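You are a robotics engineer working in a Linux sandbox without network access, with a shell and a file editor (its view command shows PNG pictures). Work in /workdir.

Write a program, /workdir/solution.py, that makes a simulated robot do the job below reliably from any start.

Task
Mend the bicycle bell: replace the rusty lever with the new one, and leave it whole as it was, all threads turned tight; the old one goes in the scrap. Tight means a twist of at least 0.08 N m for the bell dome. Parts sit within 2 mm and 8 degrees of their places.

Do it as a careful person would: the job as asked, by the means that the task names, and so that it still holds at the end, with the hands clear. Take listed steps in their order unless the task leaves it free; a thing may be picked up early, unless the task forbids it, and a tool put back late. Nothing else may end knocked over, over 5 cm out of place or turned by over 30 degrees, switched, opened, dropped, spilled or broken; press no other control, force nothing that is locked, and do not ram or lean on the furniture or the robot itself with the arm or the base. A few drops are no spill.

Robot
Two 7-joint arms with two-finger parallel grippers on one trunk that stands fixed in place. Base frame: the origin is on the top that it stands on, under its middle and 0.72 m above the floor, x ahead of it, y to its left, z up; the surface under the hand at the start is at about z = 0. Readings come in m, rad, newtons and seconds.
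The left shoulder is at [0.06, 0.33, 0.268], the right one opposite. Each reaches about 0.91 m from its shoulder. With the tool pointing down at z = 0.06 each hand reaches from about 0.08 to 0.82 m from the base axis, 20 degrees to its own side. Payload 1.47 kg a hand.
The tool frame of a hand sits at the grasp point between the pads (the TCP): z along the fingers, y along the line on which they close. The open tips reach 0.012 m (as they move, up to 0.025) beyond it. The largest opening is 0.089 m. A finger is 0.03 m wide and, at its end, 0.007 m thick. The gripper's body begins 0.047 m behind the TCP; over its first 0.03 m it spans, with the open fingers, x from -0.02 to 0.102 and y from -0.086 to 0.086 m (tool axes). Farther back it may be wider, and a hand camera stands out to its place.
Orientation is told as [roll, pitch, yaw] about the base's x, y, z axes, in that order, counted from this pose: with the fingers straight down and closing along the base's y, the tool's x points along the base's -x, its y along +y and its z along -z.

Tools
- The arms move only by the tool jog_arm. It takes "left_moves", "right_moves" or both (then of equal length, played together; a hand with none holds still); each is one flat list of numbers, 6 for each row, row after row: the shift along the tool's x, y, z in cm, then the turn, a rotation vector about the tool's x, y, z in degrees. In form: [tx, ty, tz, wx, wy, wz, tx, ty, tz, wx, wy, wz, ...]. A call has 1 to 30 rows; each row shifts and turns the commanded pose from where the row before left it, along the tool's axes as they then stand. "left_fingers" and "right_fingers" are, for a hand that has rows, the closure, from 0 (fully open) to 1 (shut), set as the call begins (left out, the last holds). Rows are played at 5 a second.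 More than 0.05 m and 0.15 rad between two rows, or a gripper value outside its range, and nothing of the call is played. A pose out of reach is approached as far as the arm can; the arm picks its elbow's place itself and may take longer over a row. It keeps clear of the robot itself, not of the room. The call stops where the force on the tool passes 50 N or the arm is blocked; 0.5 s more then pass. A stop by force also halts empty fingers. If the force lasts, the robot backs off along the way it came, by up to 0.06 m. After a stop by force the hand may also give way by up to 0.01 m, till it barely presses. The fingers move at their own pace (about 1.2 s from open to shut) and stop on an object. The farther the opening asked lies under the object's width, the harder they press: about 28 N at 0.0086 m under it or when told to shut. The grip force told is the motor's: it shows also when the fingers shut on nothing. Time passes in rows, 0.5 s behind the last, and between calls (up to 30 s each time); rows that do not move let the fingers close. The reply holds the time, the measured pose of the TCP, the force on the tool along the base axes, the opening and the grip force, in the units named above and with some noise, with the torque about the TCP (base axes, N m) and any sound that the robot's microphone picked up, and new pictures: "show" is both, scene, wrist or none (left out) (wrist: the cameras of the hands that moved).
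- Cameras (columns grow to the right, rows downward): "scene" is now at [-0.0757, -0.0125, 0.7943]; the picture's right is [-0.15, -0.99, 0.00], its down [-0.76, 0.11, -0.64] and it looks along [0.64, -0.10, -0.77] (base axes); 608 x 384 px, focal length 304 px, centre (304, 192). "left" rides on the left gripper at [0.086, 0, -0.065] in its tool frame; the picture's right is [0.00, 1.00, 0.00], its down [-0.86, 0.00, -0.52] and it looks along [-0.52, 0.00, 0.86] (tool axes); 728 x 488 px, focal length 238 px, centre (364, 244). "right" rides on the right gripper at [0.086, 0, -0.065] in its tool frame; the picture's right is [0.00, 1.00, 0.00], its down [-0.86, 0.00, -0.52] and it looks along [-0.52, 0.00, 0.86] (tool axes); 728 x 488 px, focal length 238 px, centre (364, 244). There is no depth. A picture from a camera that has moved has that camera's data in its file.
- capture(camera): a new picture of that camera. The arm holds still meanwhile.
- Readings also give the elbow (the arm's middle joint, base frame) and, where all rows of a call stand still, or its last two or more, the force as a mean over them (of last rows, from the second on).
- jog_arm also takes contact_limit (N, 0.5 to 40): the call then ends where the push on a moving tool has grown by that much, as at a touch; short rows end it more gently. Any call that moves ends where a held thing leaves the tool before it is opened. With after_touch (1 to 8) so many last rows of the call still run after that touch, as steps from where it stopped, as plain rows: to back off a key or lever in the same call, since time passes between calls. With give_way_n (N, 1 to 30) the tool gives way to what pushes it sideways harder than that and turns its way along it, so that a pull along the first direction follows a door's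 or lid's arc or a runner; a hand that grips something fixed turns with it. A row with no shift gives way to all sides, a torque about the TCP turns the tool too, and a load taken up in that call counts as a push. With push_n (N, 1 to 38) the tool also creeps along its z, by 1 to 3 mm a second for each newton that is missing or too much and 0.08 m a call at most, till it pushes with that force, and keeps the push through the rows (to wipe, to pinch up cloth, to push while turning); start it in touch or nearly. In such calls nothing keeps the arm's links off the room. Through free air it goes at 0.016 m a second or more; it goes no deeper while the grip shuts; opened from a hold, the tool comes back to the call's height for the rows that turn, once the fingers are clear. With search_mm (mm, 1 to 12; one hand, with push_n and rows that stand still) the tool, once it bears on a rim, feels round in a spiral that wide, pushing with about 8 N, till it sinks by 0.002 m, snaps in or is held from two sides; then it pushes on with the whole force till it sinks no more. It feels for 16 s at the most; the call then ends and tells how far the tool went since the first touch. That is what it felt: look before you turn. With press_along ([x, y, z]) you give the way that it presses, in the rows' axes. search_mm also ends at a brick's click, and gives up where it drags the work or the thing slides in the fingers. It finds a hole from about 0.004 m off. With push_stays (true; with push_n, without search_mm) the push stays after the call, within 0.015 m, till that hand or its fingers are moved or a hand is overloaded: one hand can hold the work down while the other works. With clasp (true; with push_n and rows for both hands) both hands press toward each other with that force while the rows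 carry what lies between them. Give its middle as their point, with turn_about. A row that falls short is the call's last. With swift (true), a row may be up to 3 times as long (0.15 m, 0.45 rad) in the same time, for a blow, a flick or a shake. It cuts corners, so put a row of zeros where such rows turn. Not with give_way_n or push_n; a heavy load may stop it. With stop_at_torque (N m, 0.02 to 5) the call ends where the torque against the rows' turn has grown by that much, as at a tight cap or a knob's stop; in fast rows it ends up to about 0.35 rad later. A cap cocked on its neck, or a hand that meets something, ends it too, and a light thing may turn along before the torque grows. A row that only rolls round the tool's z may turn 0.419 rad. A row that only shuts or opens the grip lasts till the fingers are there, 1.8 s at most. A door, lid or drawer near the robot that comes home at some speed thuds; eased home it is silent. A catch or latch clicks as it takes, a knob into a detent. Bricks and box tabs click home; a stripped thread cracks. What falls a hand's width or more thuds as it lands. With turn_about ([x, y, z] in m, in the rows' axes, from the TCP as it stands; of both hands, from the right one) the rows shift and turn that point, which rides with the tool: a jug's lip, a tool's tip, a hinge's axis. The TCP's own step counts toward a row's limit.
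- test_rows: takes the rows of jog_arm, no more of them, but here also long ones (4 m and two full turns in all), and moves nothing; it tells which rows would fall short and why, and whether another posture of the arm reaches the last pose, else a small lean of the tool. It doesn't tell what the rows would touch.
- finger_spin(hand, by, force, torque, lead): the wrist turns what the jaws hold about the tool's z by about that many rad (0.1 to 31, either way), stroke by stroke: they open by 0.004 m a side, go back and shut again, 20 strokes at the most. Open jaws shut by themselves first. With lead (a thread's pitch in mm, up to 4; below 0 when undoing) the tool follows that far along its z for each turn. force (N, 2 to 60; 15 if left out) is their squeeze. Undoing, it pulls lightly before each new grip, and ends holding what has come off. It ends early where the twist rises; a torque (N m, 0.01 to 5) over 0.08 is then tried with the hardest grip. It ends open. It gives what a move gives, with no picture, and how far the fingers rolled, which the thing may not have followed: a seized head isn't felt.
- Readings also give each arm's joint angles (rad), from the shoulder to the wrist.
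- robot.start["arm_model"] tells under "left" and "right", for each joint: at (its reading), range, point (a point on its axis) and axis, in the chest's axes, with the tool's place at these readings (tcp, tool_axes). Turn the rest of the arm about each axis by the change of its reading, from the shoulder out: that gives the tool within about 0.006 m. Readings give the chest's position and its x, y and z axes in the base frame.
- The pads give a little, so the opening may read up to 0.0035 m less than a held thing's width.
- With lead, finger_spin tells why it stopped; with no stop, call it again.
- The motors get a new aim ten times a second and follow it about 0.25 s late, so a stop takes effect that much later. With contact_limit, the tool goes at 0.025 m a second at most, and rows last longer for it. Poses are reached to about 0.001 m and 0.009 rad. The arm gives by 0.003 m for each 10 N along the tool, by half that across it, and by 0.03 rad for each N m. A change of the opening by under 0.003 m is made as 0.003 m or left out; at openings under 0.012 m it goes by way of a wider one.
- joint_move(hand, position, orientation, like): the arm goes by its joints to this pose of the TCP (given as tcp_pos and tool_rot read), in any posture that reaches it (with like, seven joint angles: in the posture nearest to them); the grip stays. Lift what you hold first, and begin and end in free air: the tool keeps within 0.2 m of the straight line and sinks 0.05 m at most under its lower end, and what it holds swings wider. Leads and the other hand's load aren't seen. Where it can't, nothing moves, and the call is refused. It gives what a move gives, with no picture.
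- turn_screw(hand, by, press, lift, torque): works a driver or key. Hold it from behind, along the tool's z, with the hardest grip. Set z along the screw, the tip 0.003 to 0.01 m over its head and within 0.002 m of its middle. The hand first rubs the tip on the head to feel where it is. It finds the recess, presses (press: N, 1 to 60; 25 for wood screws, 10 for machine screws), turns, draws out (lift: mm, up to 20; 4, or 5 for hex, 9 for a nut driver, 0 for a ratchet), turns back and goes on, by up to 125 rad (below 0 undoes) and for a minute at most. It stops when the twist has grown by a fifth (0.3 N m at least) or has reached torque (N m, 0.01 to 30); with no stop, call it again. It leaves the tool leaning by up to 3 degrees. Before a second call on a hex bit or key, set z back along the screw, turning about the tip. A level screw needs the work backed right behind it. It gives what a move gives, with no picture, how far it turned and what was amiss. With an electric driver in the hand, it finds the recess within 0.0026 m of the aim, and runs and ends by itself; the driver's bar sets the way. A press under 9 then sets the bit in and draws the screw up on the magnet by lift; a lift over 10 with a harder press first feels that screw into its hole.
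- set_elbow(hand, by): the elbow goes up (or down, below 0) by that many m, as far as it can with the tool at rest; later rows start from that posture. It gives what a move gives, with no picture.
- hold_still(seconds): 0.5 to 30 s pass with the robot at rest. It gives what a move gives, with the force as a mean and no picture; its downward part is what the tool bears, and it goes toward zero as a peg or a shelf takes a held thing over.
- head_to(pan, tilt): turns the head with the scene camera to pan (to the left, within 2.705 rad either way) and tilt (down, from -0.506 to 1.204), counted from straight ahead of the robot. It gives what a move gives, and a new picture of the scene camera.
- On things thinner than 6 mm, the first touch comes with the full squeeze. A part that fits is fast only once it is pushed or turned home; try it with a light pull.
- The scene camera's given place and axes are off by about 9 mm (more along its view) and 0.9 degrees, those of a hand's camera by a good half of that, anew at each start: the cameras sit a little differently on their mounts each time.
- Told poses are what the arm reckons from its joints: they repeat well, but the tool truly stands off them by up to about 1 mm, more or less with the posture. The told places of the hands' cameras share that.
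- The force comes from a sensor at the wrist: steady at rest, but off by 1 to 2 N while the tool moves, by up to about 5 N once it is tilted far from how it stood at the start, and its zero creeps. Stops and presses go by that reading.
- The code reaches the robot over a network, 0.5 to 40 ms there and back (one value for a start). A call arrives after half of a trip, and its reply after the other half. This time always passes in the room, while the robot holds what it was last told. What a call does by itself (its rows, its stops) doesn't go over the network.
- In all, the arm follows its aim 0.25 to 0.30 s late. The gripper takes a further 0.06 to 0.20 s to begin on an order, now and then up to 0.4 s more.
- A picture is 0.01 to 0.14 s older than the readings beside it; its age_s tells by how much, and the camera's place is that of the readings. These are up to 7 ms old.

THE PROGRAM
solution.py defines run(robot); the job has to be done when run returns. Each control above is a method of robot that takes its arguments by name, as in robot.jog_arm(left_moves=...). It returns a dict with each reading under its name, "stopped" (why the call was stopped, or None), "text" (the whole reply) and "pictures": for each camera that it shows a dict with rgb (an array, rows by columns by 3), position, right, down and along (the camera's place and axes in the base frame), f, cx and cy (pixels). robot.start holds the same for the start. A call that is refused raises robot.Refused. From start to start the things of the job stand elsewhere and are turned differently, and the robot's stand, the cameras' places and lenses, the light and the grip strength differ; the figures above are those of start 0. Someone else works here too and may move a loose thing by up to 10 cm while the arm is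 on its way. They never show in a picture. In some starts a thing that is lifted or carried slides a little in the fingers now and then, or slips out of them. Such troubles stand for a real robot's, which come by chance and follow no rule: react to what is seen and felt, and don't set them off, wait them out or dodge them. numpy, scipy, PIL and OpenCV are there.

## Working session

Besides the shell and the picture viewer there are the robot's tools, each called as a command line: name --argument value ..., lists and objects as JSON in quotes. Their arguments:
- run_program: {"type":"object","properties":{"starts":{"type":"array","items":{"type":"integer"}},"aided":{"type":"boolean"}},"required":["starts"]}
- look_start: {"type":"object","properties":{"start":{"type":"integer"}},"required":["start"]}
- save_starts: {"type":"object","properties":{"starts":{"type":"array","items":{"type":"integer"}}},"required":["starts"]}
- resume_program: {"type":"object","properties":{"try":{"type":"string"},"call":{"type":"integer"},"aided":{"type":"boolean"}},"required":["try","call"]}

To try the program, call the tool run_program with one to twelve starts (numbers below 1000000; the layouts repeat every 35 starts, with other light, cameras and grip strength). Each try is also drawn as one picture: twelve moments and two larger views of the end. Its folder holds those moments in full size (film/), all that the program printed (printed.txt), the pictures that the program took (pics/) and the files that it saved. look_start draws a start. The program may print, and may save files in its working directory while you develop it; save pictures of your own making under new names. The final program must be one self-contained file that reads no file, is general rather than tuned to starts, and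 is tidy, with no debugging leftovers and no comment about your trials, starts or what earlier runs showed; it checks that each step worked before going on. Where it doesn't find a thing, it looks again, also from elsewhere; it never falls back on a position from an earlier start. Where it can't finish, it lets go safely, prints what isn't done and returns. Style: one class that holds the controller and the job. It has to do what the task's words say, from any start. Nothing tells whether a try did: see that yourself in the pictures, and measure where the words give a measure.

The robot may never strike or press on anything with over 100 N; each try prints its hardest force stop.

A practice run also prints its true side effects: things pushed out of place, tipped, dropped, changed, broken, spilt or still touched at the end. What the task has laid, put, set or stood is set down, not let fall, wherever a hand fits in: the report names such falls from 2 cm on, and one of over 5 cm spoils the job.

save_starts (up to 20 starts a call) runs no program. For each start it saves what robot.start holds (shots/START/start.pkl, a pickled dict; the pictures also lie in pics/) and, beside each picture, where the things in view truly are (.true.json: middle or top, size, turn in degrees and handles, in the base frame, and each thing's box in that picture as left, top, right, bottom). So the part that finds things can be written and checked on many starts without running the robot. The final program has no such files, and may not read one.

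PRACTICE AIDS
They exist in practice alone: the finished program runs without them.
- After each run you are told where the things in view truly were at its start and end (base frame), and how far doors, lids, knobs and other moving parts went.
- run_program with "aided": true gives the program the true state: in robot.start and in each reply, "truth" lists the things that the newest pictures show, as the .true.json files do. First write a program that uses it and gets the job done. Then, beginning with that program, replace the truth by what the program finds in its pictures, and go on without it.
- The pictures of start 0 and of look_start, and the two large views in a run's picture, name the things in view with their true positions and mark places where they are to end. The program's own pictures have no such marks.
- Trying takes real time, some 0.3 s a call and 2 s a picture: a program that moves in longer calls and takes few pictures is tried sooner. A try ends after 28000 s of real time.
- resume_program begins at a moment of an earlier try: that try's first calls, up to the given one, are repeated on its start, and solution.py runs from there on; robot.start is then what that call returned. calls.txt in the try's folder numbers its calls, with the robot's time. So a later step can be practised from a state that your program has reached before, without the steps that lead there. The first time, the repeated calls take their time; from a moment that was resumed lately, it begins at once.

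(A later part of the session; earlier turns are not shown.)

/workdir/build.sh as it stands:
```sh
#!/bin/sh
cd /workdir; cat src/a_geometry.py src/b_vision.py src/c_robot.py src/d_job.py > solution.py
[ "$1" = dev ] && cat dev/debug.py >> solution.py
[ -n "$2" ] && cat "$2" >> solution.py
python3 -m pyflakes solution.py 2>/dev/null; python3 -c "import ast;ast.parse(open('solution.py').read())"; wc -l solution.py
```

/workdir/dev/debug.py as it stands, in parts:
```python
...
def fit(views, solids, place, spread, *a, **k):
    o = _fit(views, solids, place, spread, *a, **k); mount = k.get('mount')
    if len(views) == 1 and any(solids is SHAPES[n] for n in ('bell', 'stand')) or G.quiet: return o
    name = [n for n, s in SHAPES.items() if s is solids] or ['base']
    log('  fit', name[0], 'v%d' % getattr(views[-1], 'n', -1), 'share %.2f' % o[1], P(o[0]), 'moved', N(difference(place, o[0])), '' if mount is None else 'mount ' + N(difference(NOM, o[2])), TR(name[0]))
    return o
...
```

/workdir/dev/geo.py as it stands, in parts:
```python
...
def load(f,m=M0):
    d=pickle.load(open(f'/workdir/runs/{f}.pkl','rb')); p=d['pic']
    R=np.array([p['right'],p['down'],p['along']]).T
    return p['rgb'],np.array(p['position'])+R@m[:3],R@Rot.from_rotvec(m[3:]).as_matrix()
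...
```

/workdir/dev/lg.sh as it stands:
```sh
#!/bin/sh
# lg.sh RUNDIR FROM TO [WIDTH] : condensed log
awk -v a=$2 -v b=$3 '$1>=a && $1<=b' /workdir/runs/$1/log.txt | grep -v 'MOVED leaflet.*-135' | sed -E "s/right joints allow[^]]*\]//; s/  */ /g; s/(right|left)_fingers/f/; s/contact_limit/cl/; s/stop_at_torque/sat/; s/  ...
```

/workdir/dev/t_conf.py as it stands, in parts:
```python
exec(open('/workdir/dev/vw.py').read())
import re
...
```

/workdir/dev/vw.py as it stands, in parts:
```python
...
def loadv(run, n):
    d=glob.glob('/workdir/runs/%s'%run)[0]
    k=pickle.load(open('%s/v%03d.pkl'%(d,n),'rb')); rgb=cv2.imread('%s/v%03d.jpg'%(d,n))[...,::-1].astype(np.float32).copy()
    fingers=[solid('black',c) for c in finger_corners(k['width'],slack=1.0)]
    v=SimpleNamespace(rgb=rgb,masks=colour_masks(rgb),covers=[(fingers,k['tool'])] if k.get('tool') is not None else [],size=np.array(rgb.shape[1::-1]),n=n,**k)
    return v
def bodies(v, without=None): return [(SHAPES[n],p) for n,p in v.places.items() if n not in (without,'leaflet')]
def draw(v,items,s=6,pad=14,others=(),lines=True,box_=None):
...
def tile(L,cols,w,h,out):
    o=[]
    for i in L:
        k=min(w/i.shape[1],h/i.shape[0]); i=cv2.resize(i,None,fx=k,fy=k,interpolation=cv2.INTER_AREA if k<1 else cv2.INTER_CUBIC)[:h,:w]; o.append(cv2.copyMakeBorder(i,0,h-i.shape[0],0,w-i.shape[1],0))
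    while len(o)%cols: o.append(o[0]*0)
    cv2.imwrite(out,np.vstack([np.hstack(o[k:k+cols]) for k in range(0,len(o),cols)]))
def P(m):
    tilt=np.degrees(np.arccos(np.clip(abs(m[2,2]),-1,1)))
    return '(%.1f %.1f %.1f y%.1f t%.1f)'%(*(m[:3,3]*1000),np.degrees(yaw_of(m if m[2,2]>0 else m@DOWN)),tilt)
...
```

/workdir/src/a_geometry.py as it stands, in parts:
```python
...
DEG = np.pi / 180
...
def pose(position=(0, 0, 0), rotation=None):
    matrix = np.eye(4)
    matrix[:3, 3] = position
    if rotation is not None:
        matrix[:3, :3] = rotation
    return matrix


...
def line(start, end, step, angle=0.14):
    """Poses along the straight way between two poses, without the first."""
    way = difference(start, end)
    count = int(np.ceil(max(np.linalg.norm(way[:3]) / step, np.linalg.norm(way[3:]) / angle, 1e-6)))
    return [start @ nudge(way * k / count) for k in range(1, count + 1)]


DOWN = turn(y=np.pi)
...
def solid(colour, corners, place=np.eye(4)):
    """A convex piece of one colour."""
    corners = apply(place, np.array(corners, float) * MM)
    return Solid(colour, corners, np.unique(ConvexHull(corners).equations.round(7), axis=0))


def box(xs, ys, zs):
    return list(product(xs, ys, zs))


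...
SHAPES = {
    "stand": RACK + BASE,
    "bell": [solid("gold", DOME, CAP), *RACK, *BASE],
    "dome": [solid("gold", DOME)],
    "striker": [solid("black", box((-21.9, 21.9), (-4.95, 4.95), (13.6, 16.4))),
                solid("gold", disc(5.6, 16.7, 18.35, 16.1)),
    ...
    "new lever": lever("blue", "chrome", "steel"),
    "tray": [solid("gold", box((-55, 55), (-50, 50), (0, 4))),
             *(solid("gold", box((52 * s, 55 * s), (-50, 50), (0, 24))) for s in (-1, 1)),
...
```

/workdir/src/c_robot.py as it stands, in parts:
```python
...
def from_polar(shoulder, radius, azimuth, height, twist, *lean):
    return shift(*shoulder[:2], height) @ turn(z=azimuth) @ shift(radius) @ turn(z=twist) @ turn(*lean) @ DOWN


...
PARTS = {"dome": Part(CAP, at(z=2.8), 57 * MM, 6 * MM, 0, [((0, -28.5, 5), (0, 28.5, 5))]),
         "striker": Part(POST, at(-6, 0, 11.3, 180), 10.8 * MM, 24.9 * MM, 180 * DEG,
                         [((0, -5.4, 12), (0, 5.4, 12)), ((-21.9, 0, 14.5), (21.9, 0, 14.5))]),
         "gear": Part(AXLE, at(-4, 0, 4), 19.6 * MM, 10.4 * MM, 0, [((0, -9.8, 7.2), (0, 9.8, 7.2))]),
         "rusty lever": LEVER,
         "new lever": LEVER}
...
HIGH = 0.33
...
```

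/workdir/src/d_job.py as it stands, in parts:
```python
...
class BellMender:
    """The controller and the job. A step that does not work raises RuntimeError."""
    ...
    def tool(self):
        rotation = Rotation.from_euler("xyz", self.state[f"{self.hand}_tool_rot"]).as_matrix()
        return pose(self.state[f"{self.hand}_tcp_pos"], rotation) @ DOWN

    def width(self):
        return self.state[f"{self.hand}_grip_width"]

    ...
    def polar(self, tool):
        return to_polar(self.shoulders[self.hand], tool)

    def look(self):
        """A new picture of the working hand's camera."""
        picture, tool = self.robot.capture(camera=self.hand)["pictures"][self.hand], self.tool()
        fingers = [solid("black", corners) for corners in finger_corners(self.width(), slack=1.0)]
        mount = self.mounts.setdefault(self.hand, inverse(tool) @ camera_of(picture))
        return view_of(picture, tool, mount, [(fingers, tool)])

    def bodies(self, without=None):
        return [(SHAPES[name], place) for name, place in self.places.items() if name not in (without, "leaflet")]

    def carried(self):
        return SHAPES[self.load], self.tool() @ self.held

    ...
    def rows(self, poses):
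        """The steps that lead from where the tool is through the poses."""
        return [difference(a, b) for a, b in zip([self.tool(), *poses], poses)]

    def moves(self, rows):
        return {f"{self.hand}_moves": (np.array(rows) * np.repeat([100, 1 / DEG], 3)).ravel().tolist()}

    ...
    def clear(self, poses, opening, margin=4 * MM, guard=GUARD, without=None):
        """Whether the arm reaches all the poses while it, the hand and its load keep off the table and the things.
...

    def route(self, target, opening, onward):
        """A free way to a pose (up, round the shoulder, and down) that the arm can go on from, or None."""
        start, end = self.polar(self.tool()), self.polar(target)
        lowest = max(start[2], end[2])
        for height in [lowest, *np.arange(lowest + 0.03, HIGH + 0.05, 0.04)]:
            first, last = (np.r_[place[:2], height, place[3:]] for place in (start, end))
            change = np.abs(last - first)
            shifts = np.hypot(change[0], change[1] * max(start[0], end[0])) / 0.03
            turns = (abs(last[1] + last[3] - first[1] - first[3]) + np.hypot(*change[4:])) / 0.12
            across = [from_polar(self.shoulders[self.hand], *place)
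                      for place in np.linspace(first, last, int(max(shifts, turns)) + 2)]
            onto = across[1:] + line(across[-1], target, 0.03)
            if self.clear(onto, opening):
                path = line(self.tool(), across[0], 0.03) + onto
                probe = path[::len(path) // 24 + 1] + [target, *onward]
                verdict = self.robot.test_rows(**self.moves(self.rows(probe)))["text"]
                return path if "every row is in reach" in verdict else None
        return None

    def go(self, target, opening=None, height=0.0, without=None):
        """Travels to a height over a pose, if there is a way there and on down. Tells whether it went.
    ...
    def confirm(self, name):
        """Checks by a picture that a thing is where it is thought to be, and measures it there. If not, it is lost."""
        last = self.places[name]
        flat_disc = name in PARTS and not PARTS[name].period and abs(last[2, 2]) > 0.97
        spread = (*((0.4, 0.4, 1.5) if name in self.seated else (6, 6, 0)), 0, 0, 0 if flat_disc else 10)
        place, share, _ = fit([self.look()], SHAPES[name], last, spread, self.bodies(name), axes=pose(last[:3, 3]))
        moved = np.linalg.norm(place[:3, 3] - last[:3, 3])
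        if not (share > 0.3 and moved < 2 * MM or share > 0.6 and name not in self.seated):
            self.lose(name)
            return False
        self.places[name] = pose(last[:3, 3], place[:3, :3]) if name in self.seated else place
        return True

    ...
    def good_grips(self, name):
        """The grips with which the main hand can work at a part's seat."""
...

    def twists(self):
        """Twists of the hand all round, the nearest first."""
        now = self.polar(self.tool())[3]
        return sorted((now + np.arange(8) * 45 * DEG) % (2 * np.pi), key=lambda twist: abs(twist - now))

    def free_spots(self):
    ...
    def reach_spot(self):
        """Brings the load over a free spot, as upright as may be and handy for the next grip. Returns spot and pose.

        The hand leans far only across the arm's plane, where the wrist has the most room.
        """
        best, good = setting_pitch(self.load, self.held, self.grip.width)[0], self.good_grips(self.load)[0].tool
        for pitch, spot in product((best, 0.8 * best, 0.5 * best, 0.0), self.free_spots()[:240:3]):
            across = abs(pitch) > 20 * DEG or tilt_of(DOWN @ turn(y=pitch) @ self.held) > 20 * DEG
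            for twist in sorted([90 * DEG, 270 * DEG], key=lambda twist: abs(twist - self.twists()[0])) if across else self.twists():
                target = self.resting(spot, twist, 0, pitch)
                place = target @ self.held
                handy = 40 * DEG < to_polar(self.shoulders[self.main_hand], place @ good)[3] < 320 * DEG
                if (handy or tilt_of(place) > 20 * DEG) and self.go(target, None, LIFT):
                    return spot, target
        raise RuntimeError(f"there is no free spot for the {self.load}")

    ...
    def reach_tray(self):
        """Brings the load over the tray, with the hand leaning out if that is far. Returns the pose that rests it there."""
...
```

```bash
    def wind_back(self, grip, angle):
        """Lets go of the dome and turns the hand to the start of a stroke."""
        start = self.seats["dome"] @ turn(z=angle) @ grip.tool
        self.spin(wrap(yaw_of(start) - yaw_of(self.tool())), opening=grip.opening)
        if np.linalg.norm(difference(self.tool(), start)[:3]) > 0.7 * MM:
            self.slide(start)

    def stroke(self, grip, angle, step=22.5 * DEG, **options):
        """Grips the dome and turns it. Tells whether the robot stopped on the way."""
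        stopped = self.spin(angle, step, opening=grip.width - SQUEEZE, **options)
        if abs(self.width() - grip.width) > 3 * MM:
            raise RuntimeError("the fingers do not hold the dome")
        return stopped

    def unscrew(self, grip):
        """Turns the dome stroke by stroke till a light pull lifts it."""
        for count in range(40):
            self.wind_back(grip, -STROKE)
            self.stroke(grip, 2 * STROKE)
            if not self.rise(4 * MM, 1.1 * MM, contact_limit=2.5):
                self.places["dome"] = self.tool() @ inverse(grip.tool) @ turn(z=(2 * count + 1) * STROKE)
                return
        raise RuntimeError("the dome does not come off")

    def screw_on(self, grip):
        """Turns the dome down its thread till it is tight."""
        for count in range(30):
            self.wind_back(grip, STROKE)
            press = {} if count else {"push_n": 3}
            if self.stroke(grip, -2 * STROKE, 7.5 * DEG, stop_at_torque=0.06, **press) and self.tighten(grip):
                return
        raise RuntimeError("the dome does not get tight")

    def tighten(self, grip):
        """Turns the dome on in small steps till the torque is well over what is asked. Tells whether it got there."""
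        self.wind_back(grip, STROKE)
        rest = [self.torque()]
        for _ in range(2):
            self.stay()
            rest.append(self.torque())
        torques = [0.0]
        for _ in range(25):
            self.stroke(grip, -2 * DEG, 2 * DEG)
            torques.append(self.torque() - np.mean(rest))
            if np.mean(torques[-2:]) > TIGHT:
                return True
        return False

    # ------------------------------------------------------------ the steps of the job

    def set_aside(self, name):
        """Takes a part out of the bell and stands it on the table."""
        if not self.stands(name):
            self.take(name)
            self.lay_down()
        if not self.stands(name):
            raise RuntimeError(f"the {name} does not stand where it was put")

    def reach_tray(self):
        """Brings the load over the tray, with the hand leaning out if that is far. Returns the pose that rests it there."""
        spot = self.places["tray"] @ shift(z=TRAY_FLOOR)
        pitch = setting_pitch(self.load, self.held, self.grip.width)[0]
        for lean, extra, twist in product((0, 15, 25, 35, 45), (pitch, 0.0), self.twists()):
            target = self.resting(spot, twist, *apply(turn(z=-twist), (0, -lean * DEG, 0))[:2] + [0, extra])
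            if self.go(target, None, HOVER):
                return target
        raise RuntimeError("the hand does not reach the tray")

    def scrap(self, name):
        """Sets a part down in the tray."""
        if name in self.seated or not self.pick(name, loose_grips(name, self.places[name])):
            if self.in_tray(name):
                return
            self.take(name)
        target, before = self.reach_tray(), self.places["tray"]
        if not self.confirm("tray"):
            raise RuntimeError("the tray is not where it was")
        if self.touch_down(pose(self.places["tray"][:3, 3] - before[:3, 3]) @ target, 6 * MM, 6 * MM) > 12 * MM:
            raise RuntimeError(f"the {name} met something over the tray")
        self.rise(1.5 * MM)
        self.leave_on(self.level + TRAY_FLOOR)
        self.find_lost()
        if not self.in_tray(name):
            raise RuntimeError(f"the {name} is not in the tray")

    def slip_on(self, name, seat):
        """Lowers the load over its pin till it sits."""
        target = seat @ inverse(self.held)
        down = (inverse(target)[:3, :3] @ [0, 0, -1]).tolist()
        self.slide(shift(z=PARTS[name].pin + 5 * MM) @ target, 5 * MM)
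        self.slide(shift(z=-1 * MM) @ target, 1 * MM, contact_limit=1.5)
        for feel in (False, False, True, False):
            height = self.tool()[2, 3] - target[2, 3]
            if feel:
                self.stay(5, push_n=5, search_mm=3, press_along=down)
            else:
                self.stay(min(8 + int(max(height, 0) / 1.3 / MM), 30), push_n=4, give_way_n=1, press_along=down)
            if self.tool()[2, 3] - target[2, 3] < (4 if name == "dome" else 1.3) * MM:
                if distance(self.tool() @ self.held, seat) < 4 * MM:
                    return
                break
        raise RuntimeError(f"the {name} does not go onto its pin")

    def bring_in(self, name):
        """Takes a part and lowers it into its seat, where it stays in the fingers."""
        self.take(name)
        self.measure_load(self.look())
        if not self.go(shift(z=LIFT) @ self.seats[name] @ inverse(self.held)):
            raise RuntimeError(f"the hand does not get the {name} to the bell")
        view = self.look()
        self.measure_load(view)
        self.slip_on(name, self.measure_seat(name, view))

    def leave_in_seat(self, name):
        self.seated.add(name)
        self.let_go(self.seats[name])
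        if not self.confirm(name):
            raise RuntimeError(f"the {name} is not seen in its seat")

    def install(self, name):
        """Puts a part on its pin, unless it is all the way down on that already."""
        if name not in self.seated or self.places[name][2, 3] > self.seats[name][2, 3] + MM:
            self.bring_in(name)
            self.leave_in_seat(name)

    def straighten(self, name):
        """Checks how a part in the bell is turned, and turns it to its place if it is off."""
        self.install(name)
        for _ in range(3):
            grip = self.reach_seat(name)
            if abs(difference(self.seats[name], self.places[name])[5]) < 3 * DEG:
                return
            self.close_on(name, grip)
            self.take_up(name, grip)
            self.jog(self.rows(line(self.tool(), self.seats[name] @ inverse(self.held), 1 * MM, 0.03)))
            self.leave_in_seat(name)
        raise RuntimeError(f"the {name} does not stay straight")

    def screw_down(self, name):
        """Puts the dome on, turns it tight, and feels that it sits as low as it did at first."""
        self.bring_in(name)
        self.load, self.places[name] = None, self.seats[name]
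        self.seated.add(name)
        self.screw_on(self.grip)
        self.stay(opening=self.grip.opening)
        self.rise(HOVER)
        if self.feel_dome() > 1.3 * MM:
            raise RuntimeError("the dome sits too high")

    # ------------------------------------------------------------ the job, and its mishaps

    def withdraw(self):
        """Draws the hand up out of what it was doing. Tells whether it was held back."""
        if not self.load:
            self.stay(opening=min(self.width() + PLAY, WIDEST))
        height = np.clip(self.level + 0.16 - self.tool()[2, 3], 0, LIFT if self.load else HOVER)
        return self.rise(height, 5 * MM, contact_limit=10)

    def recover(self, name):
        """Empties the hand after a mishap with a part, and stops trusting in where that is."""
        if not self.load:
            self.lose(name)
        if self.withdraw() and self.load:
            self.let_go(self.tool() @ self.held)
            self.lose(name)
        if self.load:
            self.lay_down()
        if "stand" in self.places:
            self.use(self.main_hand)

    def persist(self, step, *names):
        """Does a step, after each mishap anew. Tells whether it worked in the end."""
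        for attempt in range(ATTEMPTS):
            try:
                if attempt:
                    self.recover(names[0])
                if step != self.survey:
                    self.find_lost()
                step(*names)
                return True
            except (RuntimeError, ValueError, self.robot.Refused) as mishap:
                print(f"Mishap: {mishap}.")
        return False

    def give_up(self):
        """Sets down what the hand holds, right where it is, and takes the hand away."""
        try:
            if self.load:
                self.touch_down(shift(z=self.level - bottom_of(*self.carried())) @ self.tool(), 6 * MM, 6 * MM)
                self.let_go(self.tool() @ self.held)
            self.withdraw()
        except (RuntimeError, self.robot.Refused) as mishap:
            print(f"Mishap: {mishap}.")

    def mend(self):
        steps = [("find the bell, the {} and the {}", self.survey, "tray", "new lever"),
                 *(("take the {} off", self.set_aside, name) for name in ("dome", "striker", "gear")),
                 ("put the {} in the scrap", self.scrap, "rusty lever"),
                 *(("fit the {}", self.install, name) for name in ("new lever", "gear", "striker")),
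                 ("set the {} straight", self.straighten, "striker"),
                 ("screw the {} on tight", self.screw_down, "dome"),
                 ("set the {} straight", self.straighten, "new lever")]
        for index, (_, step, *names) in enumerate(steps):
            if not self.persist(step, *names):
                self.give_up()
                print("Not done:", "; ".join(text.format(*names) for text, _, *names in steps[index:]))
                return
        self.rise(0.1)
        print("The bell is mended and the rusty lever is in the scrap.")


def run(robot):
    BellMender(robot).mend()
E
python3 - <<'E'
p='/workdir/src/c_robot.py'; s=open(p).read()
s=s.replace('''def to_polar(shoulder, tool):''','''def wrist_stretched(shoulder, tool):
    """Whether the hand leans out so far that it comes in line with the forearm, where the wrist flips over."""
    outward = tool[:2, 3] - shoulder[:2]
    radius = np.linalg.norm(outward)
    return tool[:2, 2] @ outward / radius > np.sin(np.interp(radius, [0.55, 0.8], [33, 47]) * DEG)


def to_polar(shoulder, tool):''')
open(p,'w').write(s)
p='/workdir/dev/debug.py'; s=open(p).read()
s=s.replace("for _n in 'survey find_bell use feel_dome locate search measure_load close_on let_go pick lay_down fetch take reach_seat unscrew screw_on tighten slip_on install straighten set_aside scrap recover right_up look_with_head'.split():",
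"for _n in 'survey find_bell use feel_dome locate search inspect confirm has_slid measure_load close_on let_go pick lay_down reach_spot reach_tray fetch take reach_seat unscrew screw_on tighten slip_on install straighten set_aside scrap screw_down recover give_up look_with_head'.split():")
s=s.replace("""            o = f(self, *a, **k)
""","""            h0 = self.held
            o = f(self, *a, **k)
            if name == 'has_slid' and o: log('slid by', N(difference(h0, self.held)), TR(self.load))
            if name == 'inspect' and o: log('is at', P(self.places[a[0]]), 'tilt %.0f' % (tilt_of(self.places[a[0]]) / DEG), 'mid', P(middle_of(SHAPES[a[0]], self.places[a[0]])), a[0] in self.seated, TR(a[0]))
""")
s=s.replace("_look = BellMender.look","""_recognise = recognise
def recognise(views, solids, *a, **k):
    G.quiet = True
    try: o = _recognise(views, solids, *a, **k)
    finally: G.quiet = False
    log('  recognise', [v.n for v in views], '%.2f' % o[0], P(o[1])); return o
_clues = BellMender.clues
def clues(self, name, *a):
    o = _clues(self, name, *a); u = []
    for c in o:
        if all(distance(c[1], x[1]) > .04 for x in u): u.append(c)
    log('  clues', name, *['%.2f%s' % (c[0], P(c[1])) for c in u[:3]], TR(name)); return o
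BellMender.clues = clues
_litter = is_littered
def is_littered(*a):
    o = _litter(*a)
    if o: log('  LITTERED')
    return o
_look = BellMender.look""")
open(p,'w').write(s)
E
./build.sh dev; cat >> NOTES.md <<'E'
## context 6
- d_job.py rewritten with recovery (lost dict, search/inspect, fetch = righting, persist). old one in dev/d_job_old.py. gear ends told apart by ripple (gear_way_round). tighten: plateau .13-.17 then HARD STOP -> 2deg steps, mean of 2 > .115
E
```

```text
1638 solution.py
```

run_program --starts '[7,9]' --aided true

```text
start 7: the program ran to its end; ended at 524 s after 359 calls; force stops 0; side effects: none; picture: runs/025_start7/film.png
truly, at the start (base frame, m): new lever middle [0.587, -0.165, 0.007], turned 2.0 degrees; bell dome middle [0.55, -0.07, 0.084], turned 0.0 degrees; rusty lever middle [0.544, -0.098, 0.073], turned 0.0 degrees; bikebell scrap top [0.81, -0.06, 0.004], turned 0.0 degrees; leaflet middle [0.644, 0.253, 0.133], turned 8.0 degrees
truly, at the end (base frame, m): new lever middle [0.587, -0.165, 0.007], turned 2.0 degrees; double gear middle [0.439, 0.0, 0.006], turned 16.0 degrees; striker middle [0.481, -0.16, 0.009], turned -6.0 degrees; bell dome middle [0.54, 0.041, 0.013], turned 12.0 degrees; rusty lever middle [0.401, -0.082, 0.007], turned 19.0 degrees; bikebell scrap top [0.81, -0.06, 0.004], turned 0.0 degrees; leaflet middle [0.644, 0.253, 0.133], turned 8.0 degrees; scrap middle [0.81, -0.06, 0.012], turned 0.0 degrees
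Mishap: the hand does not reach the tray.
Mishap: the hand does not reach the tray.
Mishap: the hand does not reach the tray.
Mishap: the hand does not reach the tray.
Mishap: the hand does not reach the tray.
Mishap: the hand does not reach the tray.
Mishap: the hand does not reach the tray.
Mishap: the hand does not reach the tray.
Mishap: the hand does not reach the tray.
Mishap: the hand does not reach the tray.
Not done: put the rusty lever in the scrap; fit the new lever; fit the gear; fit the striker; set the striker straight; screw the dome on tight; set the new lever straight

start 9: the program ran to its end; ended at 488 s after 353 calls; force stops 0; side effects: none; picture: runs/025_start9/film.png
truly, at the start (base frame, m): new lever middle [0.156, -0.311, 0.007], turned -177.0 degrees; bell dome middle [0.28, -0.3, 0.084], turned -90.0 degrees; rusty lever middle [0.252, -0.294, 0.073], turned -90.0 degrees; bikebell scrap top [0.29, -0.56, 0.004], turned -90.0 degrees; leaflet middle [0.475, -0.264, 0.133], turned -95.0 degrees; scrap middle [0.29, -0.56, 0.012], turned -90.0 degrees
truly, at the end (base frame, m): new lever middle [0.156, -0.311, 0.007], turned -177.0 degrees; striker middle [0.24, -0.1, 0.009], turned -48.0 degrees; bell dome middle [0.3, -0.16, 0.013], turned -61.0 degrees; rusty lever middle [0.16, -0.061, 0.007], turned -65.0 degrees; leaflet middle [0.475, -0.264, 0.133], turned -95.0 degrees
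Mishap: the hand does not reach the tray.
Mishap: the hand does not reach the tray.
Mishap: the hand does not reach the tray.
Mishap: the hand does not reach the tray.
Mishap: the hand does not reach the tray.
Mishap: the hand does not reach the tray.
Mishap: the hand does not reach the tray.
Mishap: the hand does not reach the tray.
Mishap: the hand does not reach the tray.
Mishap: the hand does not reach the tray.
Not done: put the rusty lever in the scrap; fit the new lever; fit the gear; fit the striker; set the striker straight; screw the dome on tight; set the new lever straight
```

```bash
cd /workdir; grep -n "REACH_TRAY" -A4 runs/025_start9/log.txt | head -12 | cut -c1-200; grep -h "has_slid\|slid by\|LITTER\|-> confirm" runs/025_start*/log.txt | sed -E 's/ +/ /g; s/^ [0-9]+ [0-9.]+//' | sort | uniq -c; grep -n "down = line" src/d_job.py
```

```text
217: 141  196.7   REACH_TRAY
218- 141  196.7    RAISE reach_tray the hand does not reach the tray
219- 141  196.7   RAISE scrap the hand does not reach the tray
220- 141  196.7  RECOVER rusty lever
221- 142  198.7     . r jog_a 6 {'contact_limit': 10} (237.4 -281.4 159.6 y159.8 t5.9) F [-0.1  0.   0.1] Tz 0.01 w7.3 el 5  TRUE [0.252, -0.294, 0.136] y-90.0 t0
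--
261: 164  230.3   REACH_TRAY
262- 164  230.3    RAISE reach_tray the hand does not reach the tray
263- 164  230.3   RAISE scrap the hand does not reach the tray
264- 164  230.3  RECOVER rusty lever
265- 165  232.7     . r jog_a 8 {'contact_limit': 10} (142.3 -65.9 97.9 y-146.3 t0.6) F [-0.1 -0.2 -0.1] Tz 0.01 w6.9 el 71  TRUE [0.161, -0.061, 0.077] y-36.0 t0
--
     50  -> confirm True
     24  -> has_slid False
      1  -> has_slid True
      1  slid by [-2.0 -0.0 -0.0 0.0 4.2 0.1] TRUE [0.478, -0.16, 0.044] y-6.0 t4
160:        down = line(over, shift(z=1.5 * MM) @ target, 0.01) if height else []
```

```bash
cd /workdir && sed -i 's/shift(z=1.5 \* MM) @ target, 0.01)/shift(z=2.5 * MM) @ target, 0.01)/' src/d_job.py && cat > dev/stub.py <<'E'
exec(open('/workdir/dev/vw.py').read()); exec(open('/workdir/src/d_job.py').read())
class Stub:
    Refused=KeyError
    def __init__(s): s.start=pickle.load(open(sorted(glob.glob('/workdir/shots/*/start.pkl'))[0],'rb')); s.tests=0
    def test_rows(s,**k): s.tests+=1; return {'text':'every row is in reach'}
def mender(v):
    m=BellMender(Stub()); m.hand=m.main_hand=v.hand; m.places=dict(v.places); m.seated=set(v.seated); m.level=v.level
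    m.seats={n:v.places['stand']@p.seat for n,p in PARTS.items()}; m.state=dict(m.state); m.bare[:]=True
    def put(T,w=None):
        m.state[m.hand+'_tcp_pos']=T[:3,3]; m.state[m.hand+'_tool_rot']=Rotation.from_matrix((T@DOWN)[:3,:3]).as_euler('xyz')
        if w is not None: m.state[m.hand+'_grip_width']=w
    put(v.tool,v.width); m.put=put; m.follow=lambda path,o: put(path[-1],o)
    return m
E
cat > dev/t_tray.py <<'E'
exec(open('/workdir/dev/stub.py').read())
for run in ('025_start7','025_start9'):
    v=next(v for v in (loadv(run,n) for n in range(10,30)) if v.load=='rusty lever')
    m=mender(v); m.load='rusty lever'; m.held=v.held; m.grip=m.good_grips(m.load)[0]
    t=m.reach_tray(); print(P(t),np.round(m.polar(t)[3:]/DEG))
E
python3 dev/t_tray.py && ./build.sh dev
```

```text
(791.8 -80.2 34.3 y-110.5 t25.0) [228.  18.  17.]
(293.7 -543.6 34.3 y96.3 t6.0) [139.  -0.  -6.]
1638 solution.py
```

run_program --starts '[7,9]' --aided true

```text
start 7: the program ran to its end; ended at 1094 s after 983 calls; force stops 0; side effects: none; picture: runs/026_start7/film.png
truly, at the start (base frame, m): new lever middle [0.587, -0.165, 0.007], turned 2.0 degrees; bell dome middle [0.55, -0.07, 0.084], turned 0.0 degrees; rusty lever middle [0.544, -0.098, 0.073], turned 0.0 degrees; bikebell scrap top [0.81, -0.06, 0.004], turned 0.0 degrees; leaflet middle [0.644, 0.253, 0.133], turned 8.0 degrees
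truly, at the end (base frame, m): new lever middle [0.587, -0.165, 0.007], turned 2.0 degrees; double gear middle [0.439, 0.0, 0.006], turned 16.0 degrees; striker middle [0.479, -0.159, 0.009], turned -6.0 degrees; bell dome middle [0.54, 0.04, 0.013], turned 12.0 degrees; rusty lever middle [0.4, -0.081, 0.007], turned 13.0 degrees; bikebell scrap top [0.81, -0.06, 0.004], turned 0.0 degrees; scrap middle [0.81, -0.06, 0.012], turned 0.0 degrees; leaflet middle [0.644, 0.253, 0.133], turned 8.0 degrees
Mishap: the tray is not where it was.
Mishap: the tray was not found.
Mishap: the tray was not found.
Mishap: the tray was not found.
Mishap: the tray was not found.
Mishap: the tray was not found.
Mishap: the tray was not found.
Mishap: the tray was not found.
Mishap: the tray was not found.
Mishap: the tray was not found.
Not done: put the rusty lever in the scrap; fit the new lever; fit the gear; fit the striker; set the striker straight; screw the dome on tight; set the new lever straight

start 9: the program ran to its end; ended at 460 s after 303 calls; force stops 0; side effects: none; picture: runs/026_start9/film.png
truly, at the start (base frame, m): new lever middle [0.156, -0.311, 0.007], turned -177.0 degrees; bell dome middle [0.28, -0.3, 0.084], turned -90.0 degrees; rusty lever middle [0.252, -0.294, 0.073], turned -90.0 degrees; bikebell scrap top [0.29, -0.56, 0.004], turned -90.0 degrees; leaflet middle [0.475, -0.264, 0.133], turned -95.0 degrees; scrap middle [0.29, -0.56, 0.012], turned -90.0 degrees
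truly, at the end (base frame, m): new lever middle [0.252, -0.295, 0.073], turned -87.0 degrees; bell dome middle [0.28, -0.3, 0.084], turned -83.0 degrees; rusty lever middle [0.289, -0.559, 0.011], turned -154.0 degrees; bikebell scrap top [0.29, -0.56, 0.004], turned -90.0 degrees; leaflet middle [0.475, -0.264, 0.133], turned -95.0 degrees; scrap middle [0.29, -0.56, 0.012], turned -90.0 degrees
The bell is mended and the rusty lever is in the scrap.
```

```bash
cd /workdir; grep -n "tray" runs/026_start7/log.txt | head -24 | sed -E 's/ +/ /g' | cut -c1-210; grep -n "recognise" runs/026_start7/log.txt | head -6 | sed -E 's/ +/ /g'; tail -2 runs/026_start7/log.txt;  tail -1 runs/026_start9/log.txt
```

```text
1: 0 0.0 SURVEY tray new lever
41: 40 60.0 LOCATE tray
42: 40 60.0 clues tray 0.92(811.6 -59.5 -0.2 y0.0 t0.0) 0.29(741.5 -105.7 -0.2 y120.0 t0.0) 0.23(786.1 -137.1 -0.2 y70.0 t0.0) TRUE [0.81, -0.06, 0.012] y0.0 t0
43: 40 60.0 fit tray v0 share 0.70 (814.0 -59.3 -0.2 y0.2 t0.0) moved [2.5 0.2 0.0 0.0 0.0 0.2] TRUE [0.81, -0.06, 0.012] y0.0 t0
44: 40 60.0 fit tray v3 share 0.82 (814.7 -59.0 -0.2 y-0.1 t0.0) moved [-0.5 -0.3 0.0 0.0 0.0 -0.1] TRUE [0.81, -0.06, 0.012] y0.0 t0
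45: 40 60.0 fit tray v4 share 0.52 (811.6 -58.7 -0.2 y-1.3 t0.0) moved [-1.6 -0.6 0.0 0.0 0.0 -1.3] TRUE [0.81, -0.06, 0.012] y0.0 t0
57: 40 60.0 place tray (814.7 -59.0 -0.2 y-0.1 t0.0) TRUE [0.81, -0.06, 0.012] y0.0 t0
223: 142 198.4 CONFIRM tray
225: 143 198.4 fit tray v19 share 0.37 (812.7 -60.1 -0.2 y0.2 t0.0) moved [-1.9 -1.2 0.0 0.0 0.0 0.3] TRUE [0.81, -0.06, 0.012] y0.0 t0
227: 143 198.4 RAISE scrap the tray is not where it was
255: 158 221.1 SEARCH tray
256: 158 221.1 clues tray TRUE [0.81, -0.06, 0.012] y0.0 t0
257: 158 221.1 INSPECT tray
260: 158 221.1 INSPECT tray
284: 187 253.0 clues tray 0.91(811.7 -59.5 -0.2 y0.0 t0.0) 0.28(784.4 -120.6 -0.2 y150.0 t0.0) 0.09(480.2 175.9 -0.2 y90.0 t0.0) TRUE [0.81, -0.06, 0.012] y0.0 t0
295: 201 267.8 clues tray 0.88(813.7 -57.2 -0.2 y0.0 t0.0) 0.43(769.4 -38.6 -0.2 y60.0 t0.0) 0.11(457.8 189.7 -0.2 y90.0 t0.0) TRUE [0.81, -0.06, 0.012] y0.0 t0
307: 216 284.7 clues tray 0.89(816.1 -56.8 -0.2 y0.0 t0.0) 0.28(733.2 -31.4 -0.2 y150.0 t0.0) 0.08(495.0 184.4 -0.2 y90.0 t0.0) TRUE [0.81, -0.06, 0.012] y0.0 t0
318: 230 299.0 clues tray 0.92(813.1 -59.2 -0.2 y0.0 t0.0) 0.24(770.2 -2.8 -0.2 y0.0 t0.0) 0.07(490.0 159.1 -0.2 y90.0 t0.0) TRUE [0.81, -0.06, 0.012] y0.0 t0
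329: 244 313.7 clues tray 0.91(812.2 -58.3 -0.2 y0.0 t0.0) 0.10(477.0 188.4 -0.2 y90.0 t0.0) 0.05(836.0 231.4 -0.2 y90.0 t0.0) TRUE [0.81, -0.06, 0.012] y0.0 t0
330: 244 313.7 RAISE search the tray was not found
339: 250 319.0 SEARCH tray
340: 250 319.0 clues tray TRUE [0.81, -0.06, 0.012] y0.0 t0
341: 250 319.0 INSPECT tray
344: 250 319.0 INSPECT tray
258: 158 221.1 recognise [] 0.00 None
272: 173 238.0 recognise [22, 23, 24, 25] 0.00 None
342: 250 319.0 recognise [] 0.00 None
356: 265 334.9 recognise [46, 47, 48, 49] 0.00 None
426: 342 415.9 recognise [] 0.00 None
440: 357 431.7 recognise [70, 71, 72, 73] 0.00 None
 983 1093.6     . r jog_a 1 {'contact_limit': 10} (521.5 -91.5 330.5 y72.4 t0.2) F [ 0.   1.5 -0.6] Tz 0.0 w88.9 el 12  
 983 1093.6  END real 1270 s cpu 36
 303  460.1  END real 586 s cpu 18
```

```bash
cd /workdir && cat > dev/t.py <<'E'
exec(open('/workdir/dev/vw.py').read())
ims=[]
for run,n in (('026_start7',19),('021_start5',13),('021_start2',13),('021_start9',13)):
    v=loadv(run,n); oth=bodies(v,'tray')+[(SHAPES[v.load],v.tool@v.held)]
    for o in (bodies(v,'tray'),oth):
        p,sh,_=fit([v],SHAPES['tray'],v.places['tray'],(6,6,0,0,0,10),o); print(run,'%.2f'%sh,P(p),v.truth['scrap']['centre'])
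    ims.append(draw(v,[(SHAPES['tray'],p)],s=3,others=oth))
tile(ims,2,600,450,'/workdir/view/a.png')
E
python3 dev/t.py
```

```text
026_start7 0.82 (810.2 -60.2 -0.2 y0.2 t0.0) [0.81, -0.06, 0.012]
026_start7 0.83 (810.2 -60.2 -0.2 y0.2 t0.0) [0.81, -0.06, 0.012]
021_start5 0.79 (809.9 -60.6 -0.3 y-0.1 t0.0) [0.81, -0.06, 0.012]
021_start5 0.80 (809.9 -60.6 -0.3 y-0.1 t0.0) [0.81, -0.06, 0.012]
021_start2 0.72 (685.7 460.5 -0.3 y45.2 t0.0) [0.686, 0.46, 0.012]
021_start2 0.73 (685.7 460.5 -0.3 y45.2 t0.0) [0.686, 0.46, 0.012]
021_start9 0.76 (290.1 -559.8 -0.5 y90.2 t0.0) [0.29, -0.56, 0.012]
021_start9 0.77 (290.1 -559.8 -0.5 y90.2 t0.0) [0.29, -0.56, 0.012]
```

View /workdir/view/a.png

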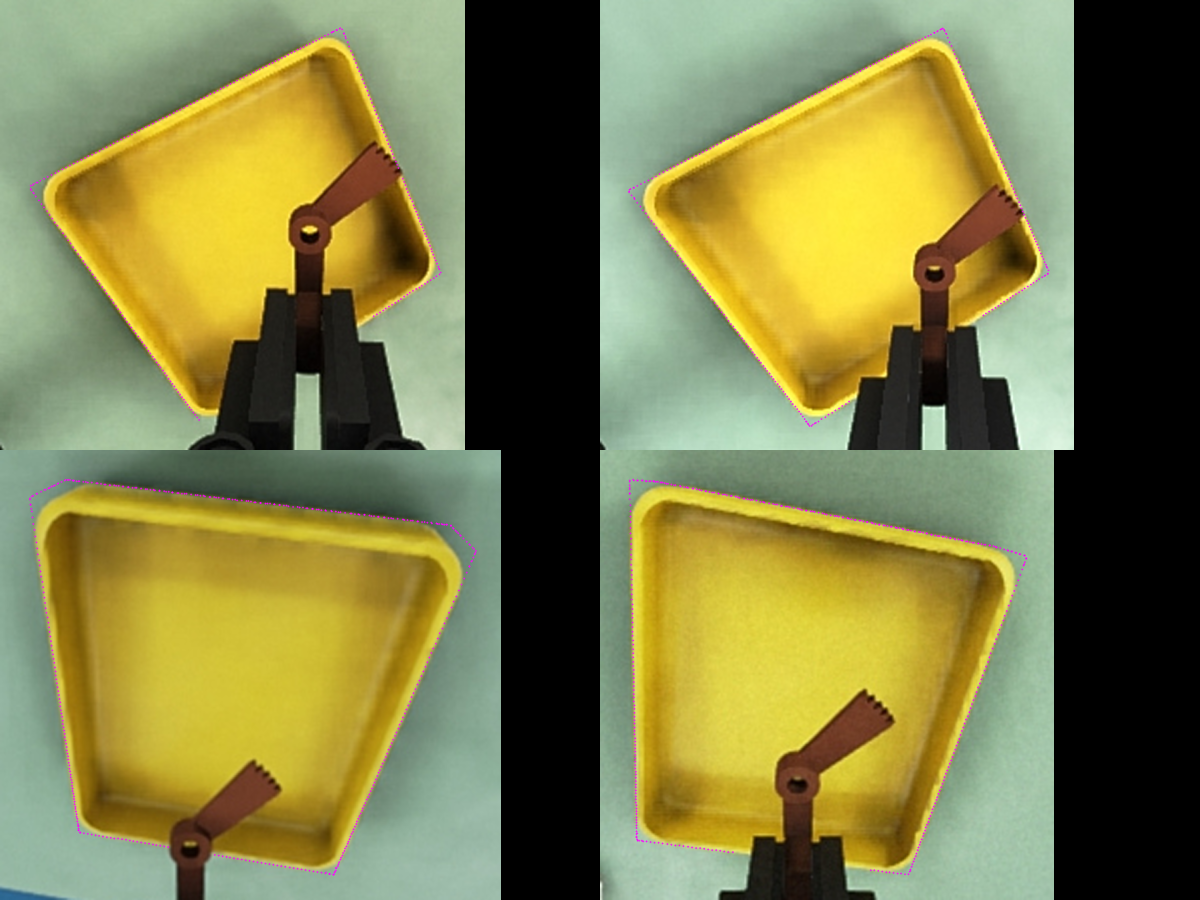

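```bash
cd /workdir && python3 - <<'E'
p='src/a_geometry.py'; s=open(p).read()
a=s.index('    "tray": ['); b=s.index('    "leaflet"')
s=s[:a]+'''    "tray": [solid("gold", box((-55, 55), (-43, 43), (0, 4)) + box((-48, 48), (-50, 50), (0, 4))),
             *(solid("gold", box((55 * s,), (-43, 43), (0, 24)) + box((52 * s,), (-48, 48), (0, 24))) for s in (-1, 1)),
             *(solid("gold", box((-48, 48), (50 * s,), (0, 24)) + box((-53, 53), (47 * s,), (0, 24))) for s in (-1, 1))],
'''+s[b:]
open(p,'w').write(s)
p='src/d_job.py'; s=open(p).read()
s=s.replace('''        place, share, _ = fit([self.look()], SHAPES[name], last, spread, self.bodies(name), axes=pose(last[:3, 3]))
''','''        view, others = self.look(), self.bodies(name) + ([self.carried()] if self.load else [])
        place, share, _ = max((fit([view], SHAPES[name], last, spread, others, reaches, pose(last[:3, 3]))
                               for reaches in ((5, 3, 2, 2), (12, 8, 5, 3, 2))), key=lambda result: result[1])
''')
a=s.index('    def route('); b=s.index('    def go(')
s=s[:a]+'''    def route(self, target, opening, onward):
        """A free way to a pose (to some height, round the shoulder, and on to it) that the arm can go on from."""
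        start, end = self.polar(self.tool()), self.polar(target)
        low, high = sorted((start[2], end[2]))
        for height in [high, *np.arange(high + 0.03, HIGH + 0.05, 0.04), *np.arange(low, high, 0.05)[::-1]]:
            first, last = (np.r_[place[:2], height, place[3:]] for place in (start, end))
            change = np.abs(last - first)
            shifts = np.hypot(change[0], change[1] * max(start[0], end[0])) / 0.03
            turns = (abs(last[1] + last[3] - first[1] - first[3]) + np.hypot(*change[4:])) / 0.12
            across = [from_polar(self.shoulders[self.hand], *place)
                      for place in np.linspace(first, last, int(max(shifts, turns)) + 2)]
            away, onto = line(self.tool(), across[0], 0.03), across[1:] + line(across[-1], target, 0.03)
            if self.clear(onto if height >= start[2] else away + onto, opening):
                path = away + onto
                probe = path[::len(path) // 24 + 1] + [target, *onward]
                verdict = self.robot.test_rows(**self.moves(self.rows(probe)))["text"]
                return path if "every row is in reach" in verdict else None
        return None

'''+s[b:]
s=s.replace('''            for twist in sorted([90 * DEG, 270 * DEG], key=lambda twist: abs(twist - self.twists()[0])) if across else self.twists():
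''','''            for twist in self.twists(across):
''')
s=s.replace('''    def twists(self):
        """Twists of the hand all round, the nearest first."""
        now = self.polar(self.tool())[3]
        return sorted((now + np.arange(8) * 45 * DEG) % (2 * np.pi), key=lambda twist: abs(twist - now))
''','''    def twists(self, across=False):
        """Twists of the hand, all round or only those at which it pitches across the arm's plane; the nearest first."""
        now = self.polar(self.tool())[3]
        twists = [90 * DEG, 270 * DEG] if across else (now + np.arange(8) * 45 * DEG) % (2 * np.pi)
        return sorted(twists, key=lambda twist: abs(twist - now))
''')
open(p,'w').write(s)
E
python3 dev/t.py; ./build.sh dev; sh dev/lg.sh 026_start9 145 303 200 | grep -v "fit \|look v\|-> confirm\|CONFIRM\|HAS_SLID\|has_slid False" | awk 'NR<=75'
```

```text
026_start7 0.98 (810.2 -60.2 -0.2 y0.2 t0.0) [0.81, -0.06, 0.012]
026_start7 0.99 (810.2 -60.2 -0.2 y0.2 t0.0) [0.81, -0.06, 0.012]
021_start5 0.97 (809.9 -60.7 -0.3 y-0.1 t0.0) [0.81, -0.06, 0.012]
021_start5 0.98 (809.9 -60.7 -0.3 y-0.1 t0.0) [0.81, -0.06, 0.012]
021_start2 0.93 (685.7 460.4 -0.3 y45.2 t0.0) [0.686, 0.46, 0.012]
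021_start2 0.95 (685.7 460.4 -0.3 y45.2 t0.0) [0.686, 0.46, 0.012]
021_start9 0.98 (290.1 -559.8 -0.5 y90.2 t0.0) [0.29, -0.56, 0.012]
021_start9 0.99 (290.1 -559.8 -0.5 y90.2 t0.0) [0.29, -0.56, 0.012]
1641 solution.py
 145 202.8 . r 11 {cl: 4} (291.0 -540.4 41.2 y98.8 t6.3) F [0. 0.2 0.] Tz 0.01 w6.9 TRUE [0.287, -0.559, 0.016] y-151.0 t3
 146 204.7 . r 13 {cl: 2} (292.4 -540.1 37.8 y98.8 t6.3) F [-0.2 0.1 0.6] Tz 0.0 w6.9 STOP 7  TRUE [0.288, -0.559, 0.012] y-151.0 t3
 147 205.4 . r 1 (291.9 -539.8 39.1 y98.8 t6.3) F [0.3 -0.3 0.2] Tz 0.01 w6.9 TRUE [0.288, -0.558, 0.014] y-151.0 t3
 147 205.4 LET_GO
 148 205.4 MOVED rusty lever [0.288, -0.558, 0.014] -151.0 3 -> [0.289, -0.559, 0.011] -154.0 0
 148 206.5 . r 1 {f: 0.8} (291.9 -539.8 39.0 y98.8 t6.3) F [0.2 -0.2 0.2] Tz 0.01 w18.2 
 149 207.4 . r 2 (291.8 -539.6 49.4 y98.7 t6.3) F [0.2 -0.2 -0.2] Tz 0.01 w18.2 
 150 208.6 . r 3 (291.9 -539.7 99.8 y98.8 t6.1) F [0. 0.1 -0.2] Tz 0.01 w18.2 
 151 208.6 INSTALL new lever
 151 208.6 TAKE new lever
 151 208.6 PICK new lever
 151 208.6 -> pick False
 151 208.6 FETCH new lever
 151 208.6 PICK new lever
 153 212.3 . r 15 {f: 0.8} (267.9 -374.0 128.9 y175.9 t18.2) F [0.1 -0.3 0.3] Tz -0.01 w18.2 
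 154 215.8 . r 15 {f: 0.8} (167.5 -293.9 89.6 y-107.3 t30.3) F [-0.3 -0.3 0.] Tz 0.03 w18.2 
 155 215.8 CLOSE_ON new lever
 156 216.8 . r 2 {f: 0.8} (168.8 -294.6 60.4 y-107.6 t30.1) F [0.2 -0.7 -0.1] Tz -0.02 w18.2 
 157 218.8 . r 7 {cl: 4} (168.5 -293.6 30.1 y-106.9 t29.8) F [-0.1 -0.4 -0.4] Tz 0.01 w18.2 
 158 219.9 . r 1 {f: 1.0} (168.5 -293.6 30.1 y-106.9 t29.8) F [-0.1 -0.3 -0.2] Tz 0.01 w6.9 
 159 220.8 . r 2 (168.6 -293.7 63.9 y-106.9 t29.3) F [1.9 0.9 -4.2] Tz 0.02 w7.3 TRUE [0.157, -0.31, 0.04] y-177.0 t2
 159 220.8 -> pick True
 159 220.8 LAY_DOWN
 159 220.8 REACH_SPOT
 160 220.8 ~ right hand would fall short: row 14, 15, 18 (row 14: the arm would meet the robots body; short by 0.018 m and 0.087 rad; no clear posture reaches the last pose from here; it does with the
 162 223.0 . r 8 (201.2 -194.4 65.0 y-151.9 t30.2) F [-0.1 -0.5 -0.4] Tz -0.02 w7.3 TRUE [0.181, -0.198, 0.041] y138.0 t3
 163 225.2 . r 8 (158.2 -73.9 65.2 y163.4 t29.6) F [0.1 0. -0.5] Tz 0.02 w7.3 TRUE [0.141, -0.062, 0.041] y93.0 t3
 164 225.2 slid by [1.1 0.2 -1.9 0.1 -4.9 0.0] TRUE [0.141, -0.062, 0.041] y93.0 t3
 164 225.2 -> has_slid True
 164 225.2 REACH_SPOT
 166 226.5 . r 3 (160.3 -72.3 64.6 y163.3 t35.2) F [-0.4 -0.2 -0.6] Tz -0.01 w7.3 TRUE [0.141, -0.06, 0.042] y93.0 t3
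 168 228.6 . r 7 {cl: 4} (158.6 -74.2 34.3 y163.3 t35.2) F [-0.1 -0.3 0.2] Tz -0.02 w7.3 TRUE [0.14, -0.062, 0.012] y93.0 t3
 169 230.2 . r 11 {cl: 2} (159.3 -73.3 30.5 y163.8 t35.2) F [-0.3 -0.5 0.2] Tz -0.04 w7.3 STOP 6  TRUE [0.14, -0.061, 0.008] y94.0 t3
 169 230.2 LET_GO
 170 231.4 . r 1 {f: 0.8} (159.2 -73.3 30.4 y163.8 t35.2) F [-0.4 -0.4 0.1] Tz -0.04 w18.2 
 171 232.3 . r 2 (159.1 -73.1 39.9 y163.8 t35.1) F [-0.1 0.1 -0.7] Tz 0.01 w18.2 
 172 233.4 . r 3 (158.0 -74.2 90.2 y163.7 t34.9) F [-0.1 -0.2 -0.4] Tz -0.01 w18.2 
 173 233.4 PICK new lever
 175 236.3 . r 11 {f: 0.8} (158.0 -72.6 91.6 y-137.7 t25.5) F [-0.3 -0.1 -0.2] Tz 0.01 w18.2 
 176 239.0 . r 11 {f: 0.8} (155.7 -72.7 90.5 y-74.4 t15.6) F [0. 0. 0.] Tz 0.01 w18.2 
 177 241.8 . r 11 {f: 0.8} (156.4 -72.3 90.7 y-15.7 t5.9) F [0. 0. 0.] Tz 0.01 w18.2 
 178 241.8 CLOSE_ON new lever
 179 242.8 . r 2 {f: 0.8} (156.0 -71.9 60.4 y-16.2 t5.9) F [0.3 -0.4 0.3] Tz 0.02 w18.2 
 180 244.5 . r 6 {cl: 4} (156.4 -72.8 31.1 y-16.8 t5.9) F [0.1 -0.1 -0.1] Tz 0.02 w18.2 
 181 245.8 . r 1 {f: 1.0} (156.4 -72.9 31.0 y-16.8 t5.9) F [0. 0.1 0.1] Tz 0.01 w6.9 
 182 246.7 . r 2 (156.4 -73.1 66.0 y-16.8 t5.9) F [-0.1 0. 0.] Tz 0.01 w6.9 TRUE [0.14, -0.061, 0.042] y93.0 t0
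 182 246.7 -> pick True
 183 246.7 MEASURE_LOAD
 183 246.7 held vs grip [0.1 -0.0 -0.3 0.1 -0.4 0.1]
 185 250.9 . r 16 (228.0 -171.9 131.7 y-104.9 t5.7) F [-0.2 -0.3 -0.2] Tz 0.0 w6.9 TRUE [0.239, -0.155, 0.106] y5.0 t3
 186 254.5 . r 15 (237.3 -281.5 132.3 y160.1 t5.6) F [0.5 0. 0.1] Tz 0.01 w6.9 TRUE [0.253, -0.294, 0.107] y-90.0 t3
 187 254.5 MEASURE_LOAD
 187 254.5 held vs grip [-1.5 0.1 -0.3 -0.0 -0.8 0.6]
 187 254.5 SLIP_ON new lever
 188 256.4 . r 5 (235.0 -280.7 109.6 y159.2 t5.2) F [0.1 0.2 0.] Tz 0.01 w6.9 TRUE [0.25, -0.294, 0.084] y-91.0 t2
 189 257.9 . r 14 {cl: 1.5} (235.3 -280.6 106.6 y159.2 t5.1) F [0.3 0.2 0.5] Tz 0.01 w6.9 STOP 5  TRUE [0.251, -0.294, 0.081] y-91.0 t2
 190 261.4 . r 15 {push_n: 4, give_way_n: 1} (237.0 -281.1 98.8 y159.3 t4.7) F [-1. 0.7 3.7] Tz 0.01 w6.9 TRUE [0.252, -0.294, 0.074] y-91.0 t2
 191 263.8 . r 9 {push_n: 4, give_way_n: 1} (236.7 -280.7 98.4 y159.3 t4.6) F [0.7 -0.5 2.9] Tz 0.01 w6.9 TRUE [0.252, -0.294, 0.073] y-91.0 t1
 192 280.5 . r 5 {push_n: 5, search_mm: 3} (236.0 -281.7 98.5 y161.7 t5.4) F [2.5 -8.1 1.3] Tz -0.19 w7.3 the right tool went since the first touch: [-0.0007, -0.0009, 0.0002] TRUE [0.252, -0.294, 0.0
 193 282.8 . r 9 {push_n: 4, give_way_n: 1} (236.0 -282.8 97.8 y163.4 t6.2) F [0.4 -3.6 3.3] Tz -0.09 w7.3 TRUE [0.252, -0.294, 0.073] y-87.0 t0
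 193 282.8 seat error [-0.4 -0.6 0.6 -1.0 -0.9 3.9]
 193 282.8 LET_GO
 194 284.4 . r 1 {f: 0.8} (235.8 -282.9 97.7 y163.4 t6.2) F [-0.1 0. 0.4] Tz 0.01 w18.2 
 195 285.3 . r 2 (235.6 -283.0 107.2 y163.4 t6.6) F [0.1 0.1 0.4] Tz 0.01 w18.2 
 196 286.4 . r 3 (235.7 -283.1 156.9 y163.3 t6.6) F [0.1 0.1 0.2] Tz 0.01 w18.2 
 197 286.4 INSTALL gear
 197 286.4 TAKE gear
 197 286.4 PICK gear
 199 290.3 . r 14 {f: 0.66} (300.6 -62.2 89.4 y124.4 t0.1) F [0.2 -0.1 0.3] Tz 0.01 w30.7 
 200 290.3 CLOSE_ON gear
 201 291.3 . r 2 {f: 0.66} (302.2 -63.7 59.9 y123.9 t0.0) F [0. -0.3 0.4] Tz 0.02 w31.4 
 202 293.2 . r 7 {cl: 4} (302.1 -62.7 28.7 y123.9 t0.0) F [0.6 0.5 0.5] Tz 0.02 w30.7 
 203 294.3 . r 1 {f: 0.89} (302.0 -63.1 28.7 y123.9 t0.0) F [0.3 0.6 0.6] Tz 0.01 w19.1 
 204 295.4 . r 2 (302.2 -62.9 63.5 y123.9 t0.1) F [0.2 0. -0.1] Tz 0.01 w19.1 TRUE [0.3, -0.06, 0.041] y-39.0 t0
 204 295.4 -> pick True
```

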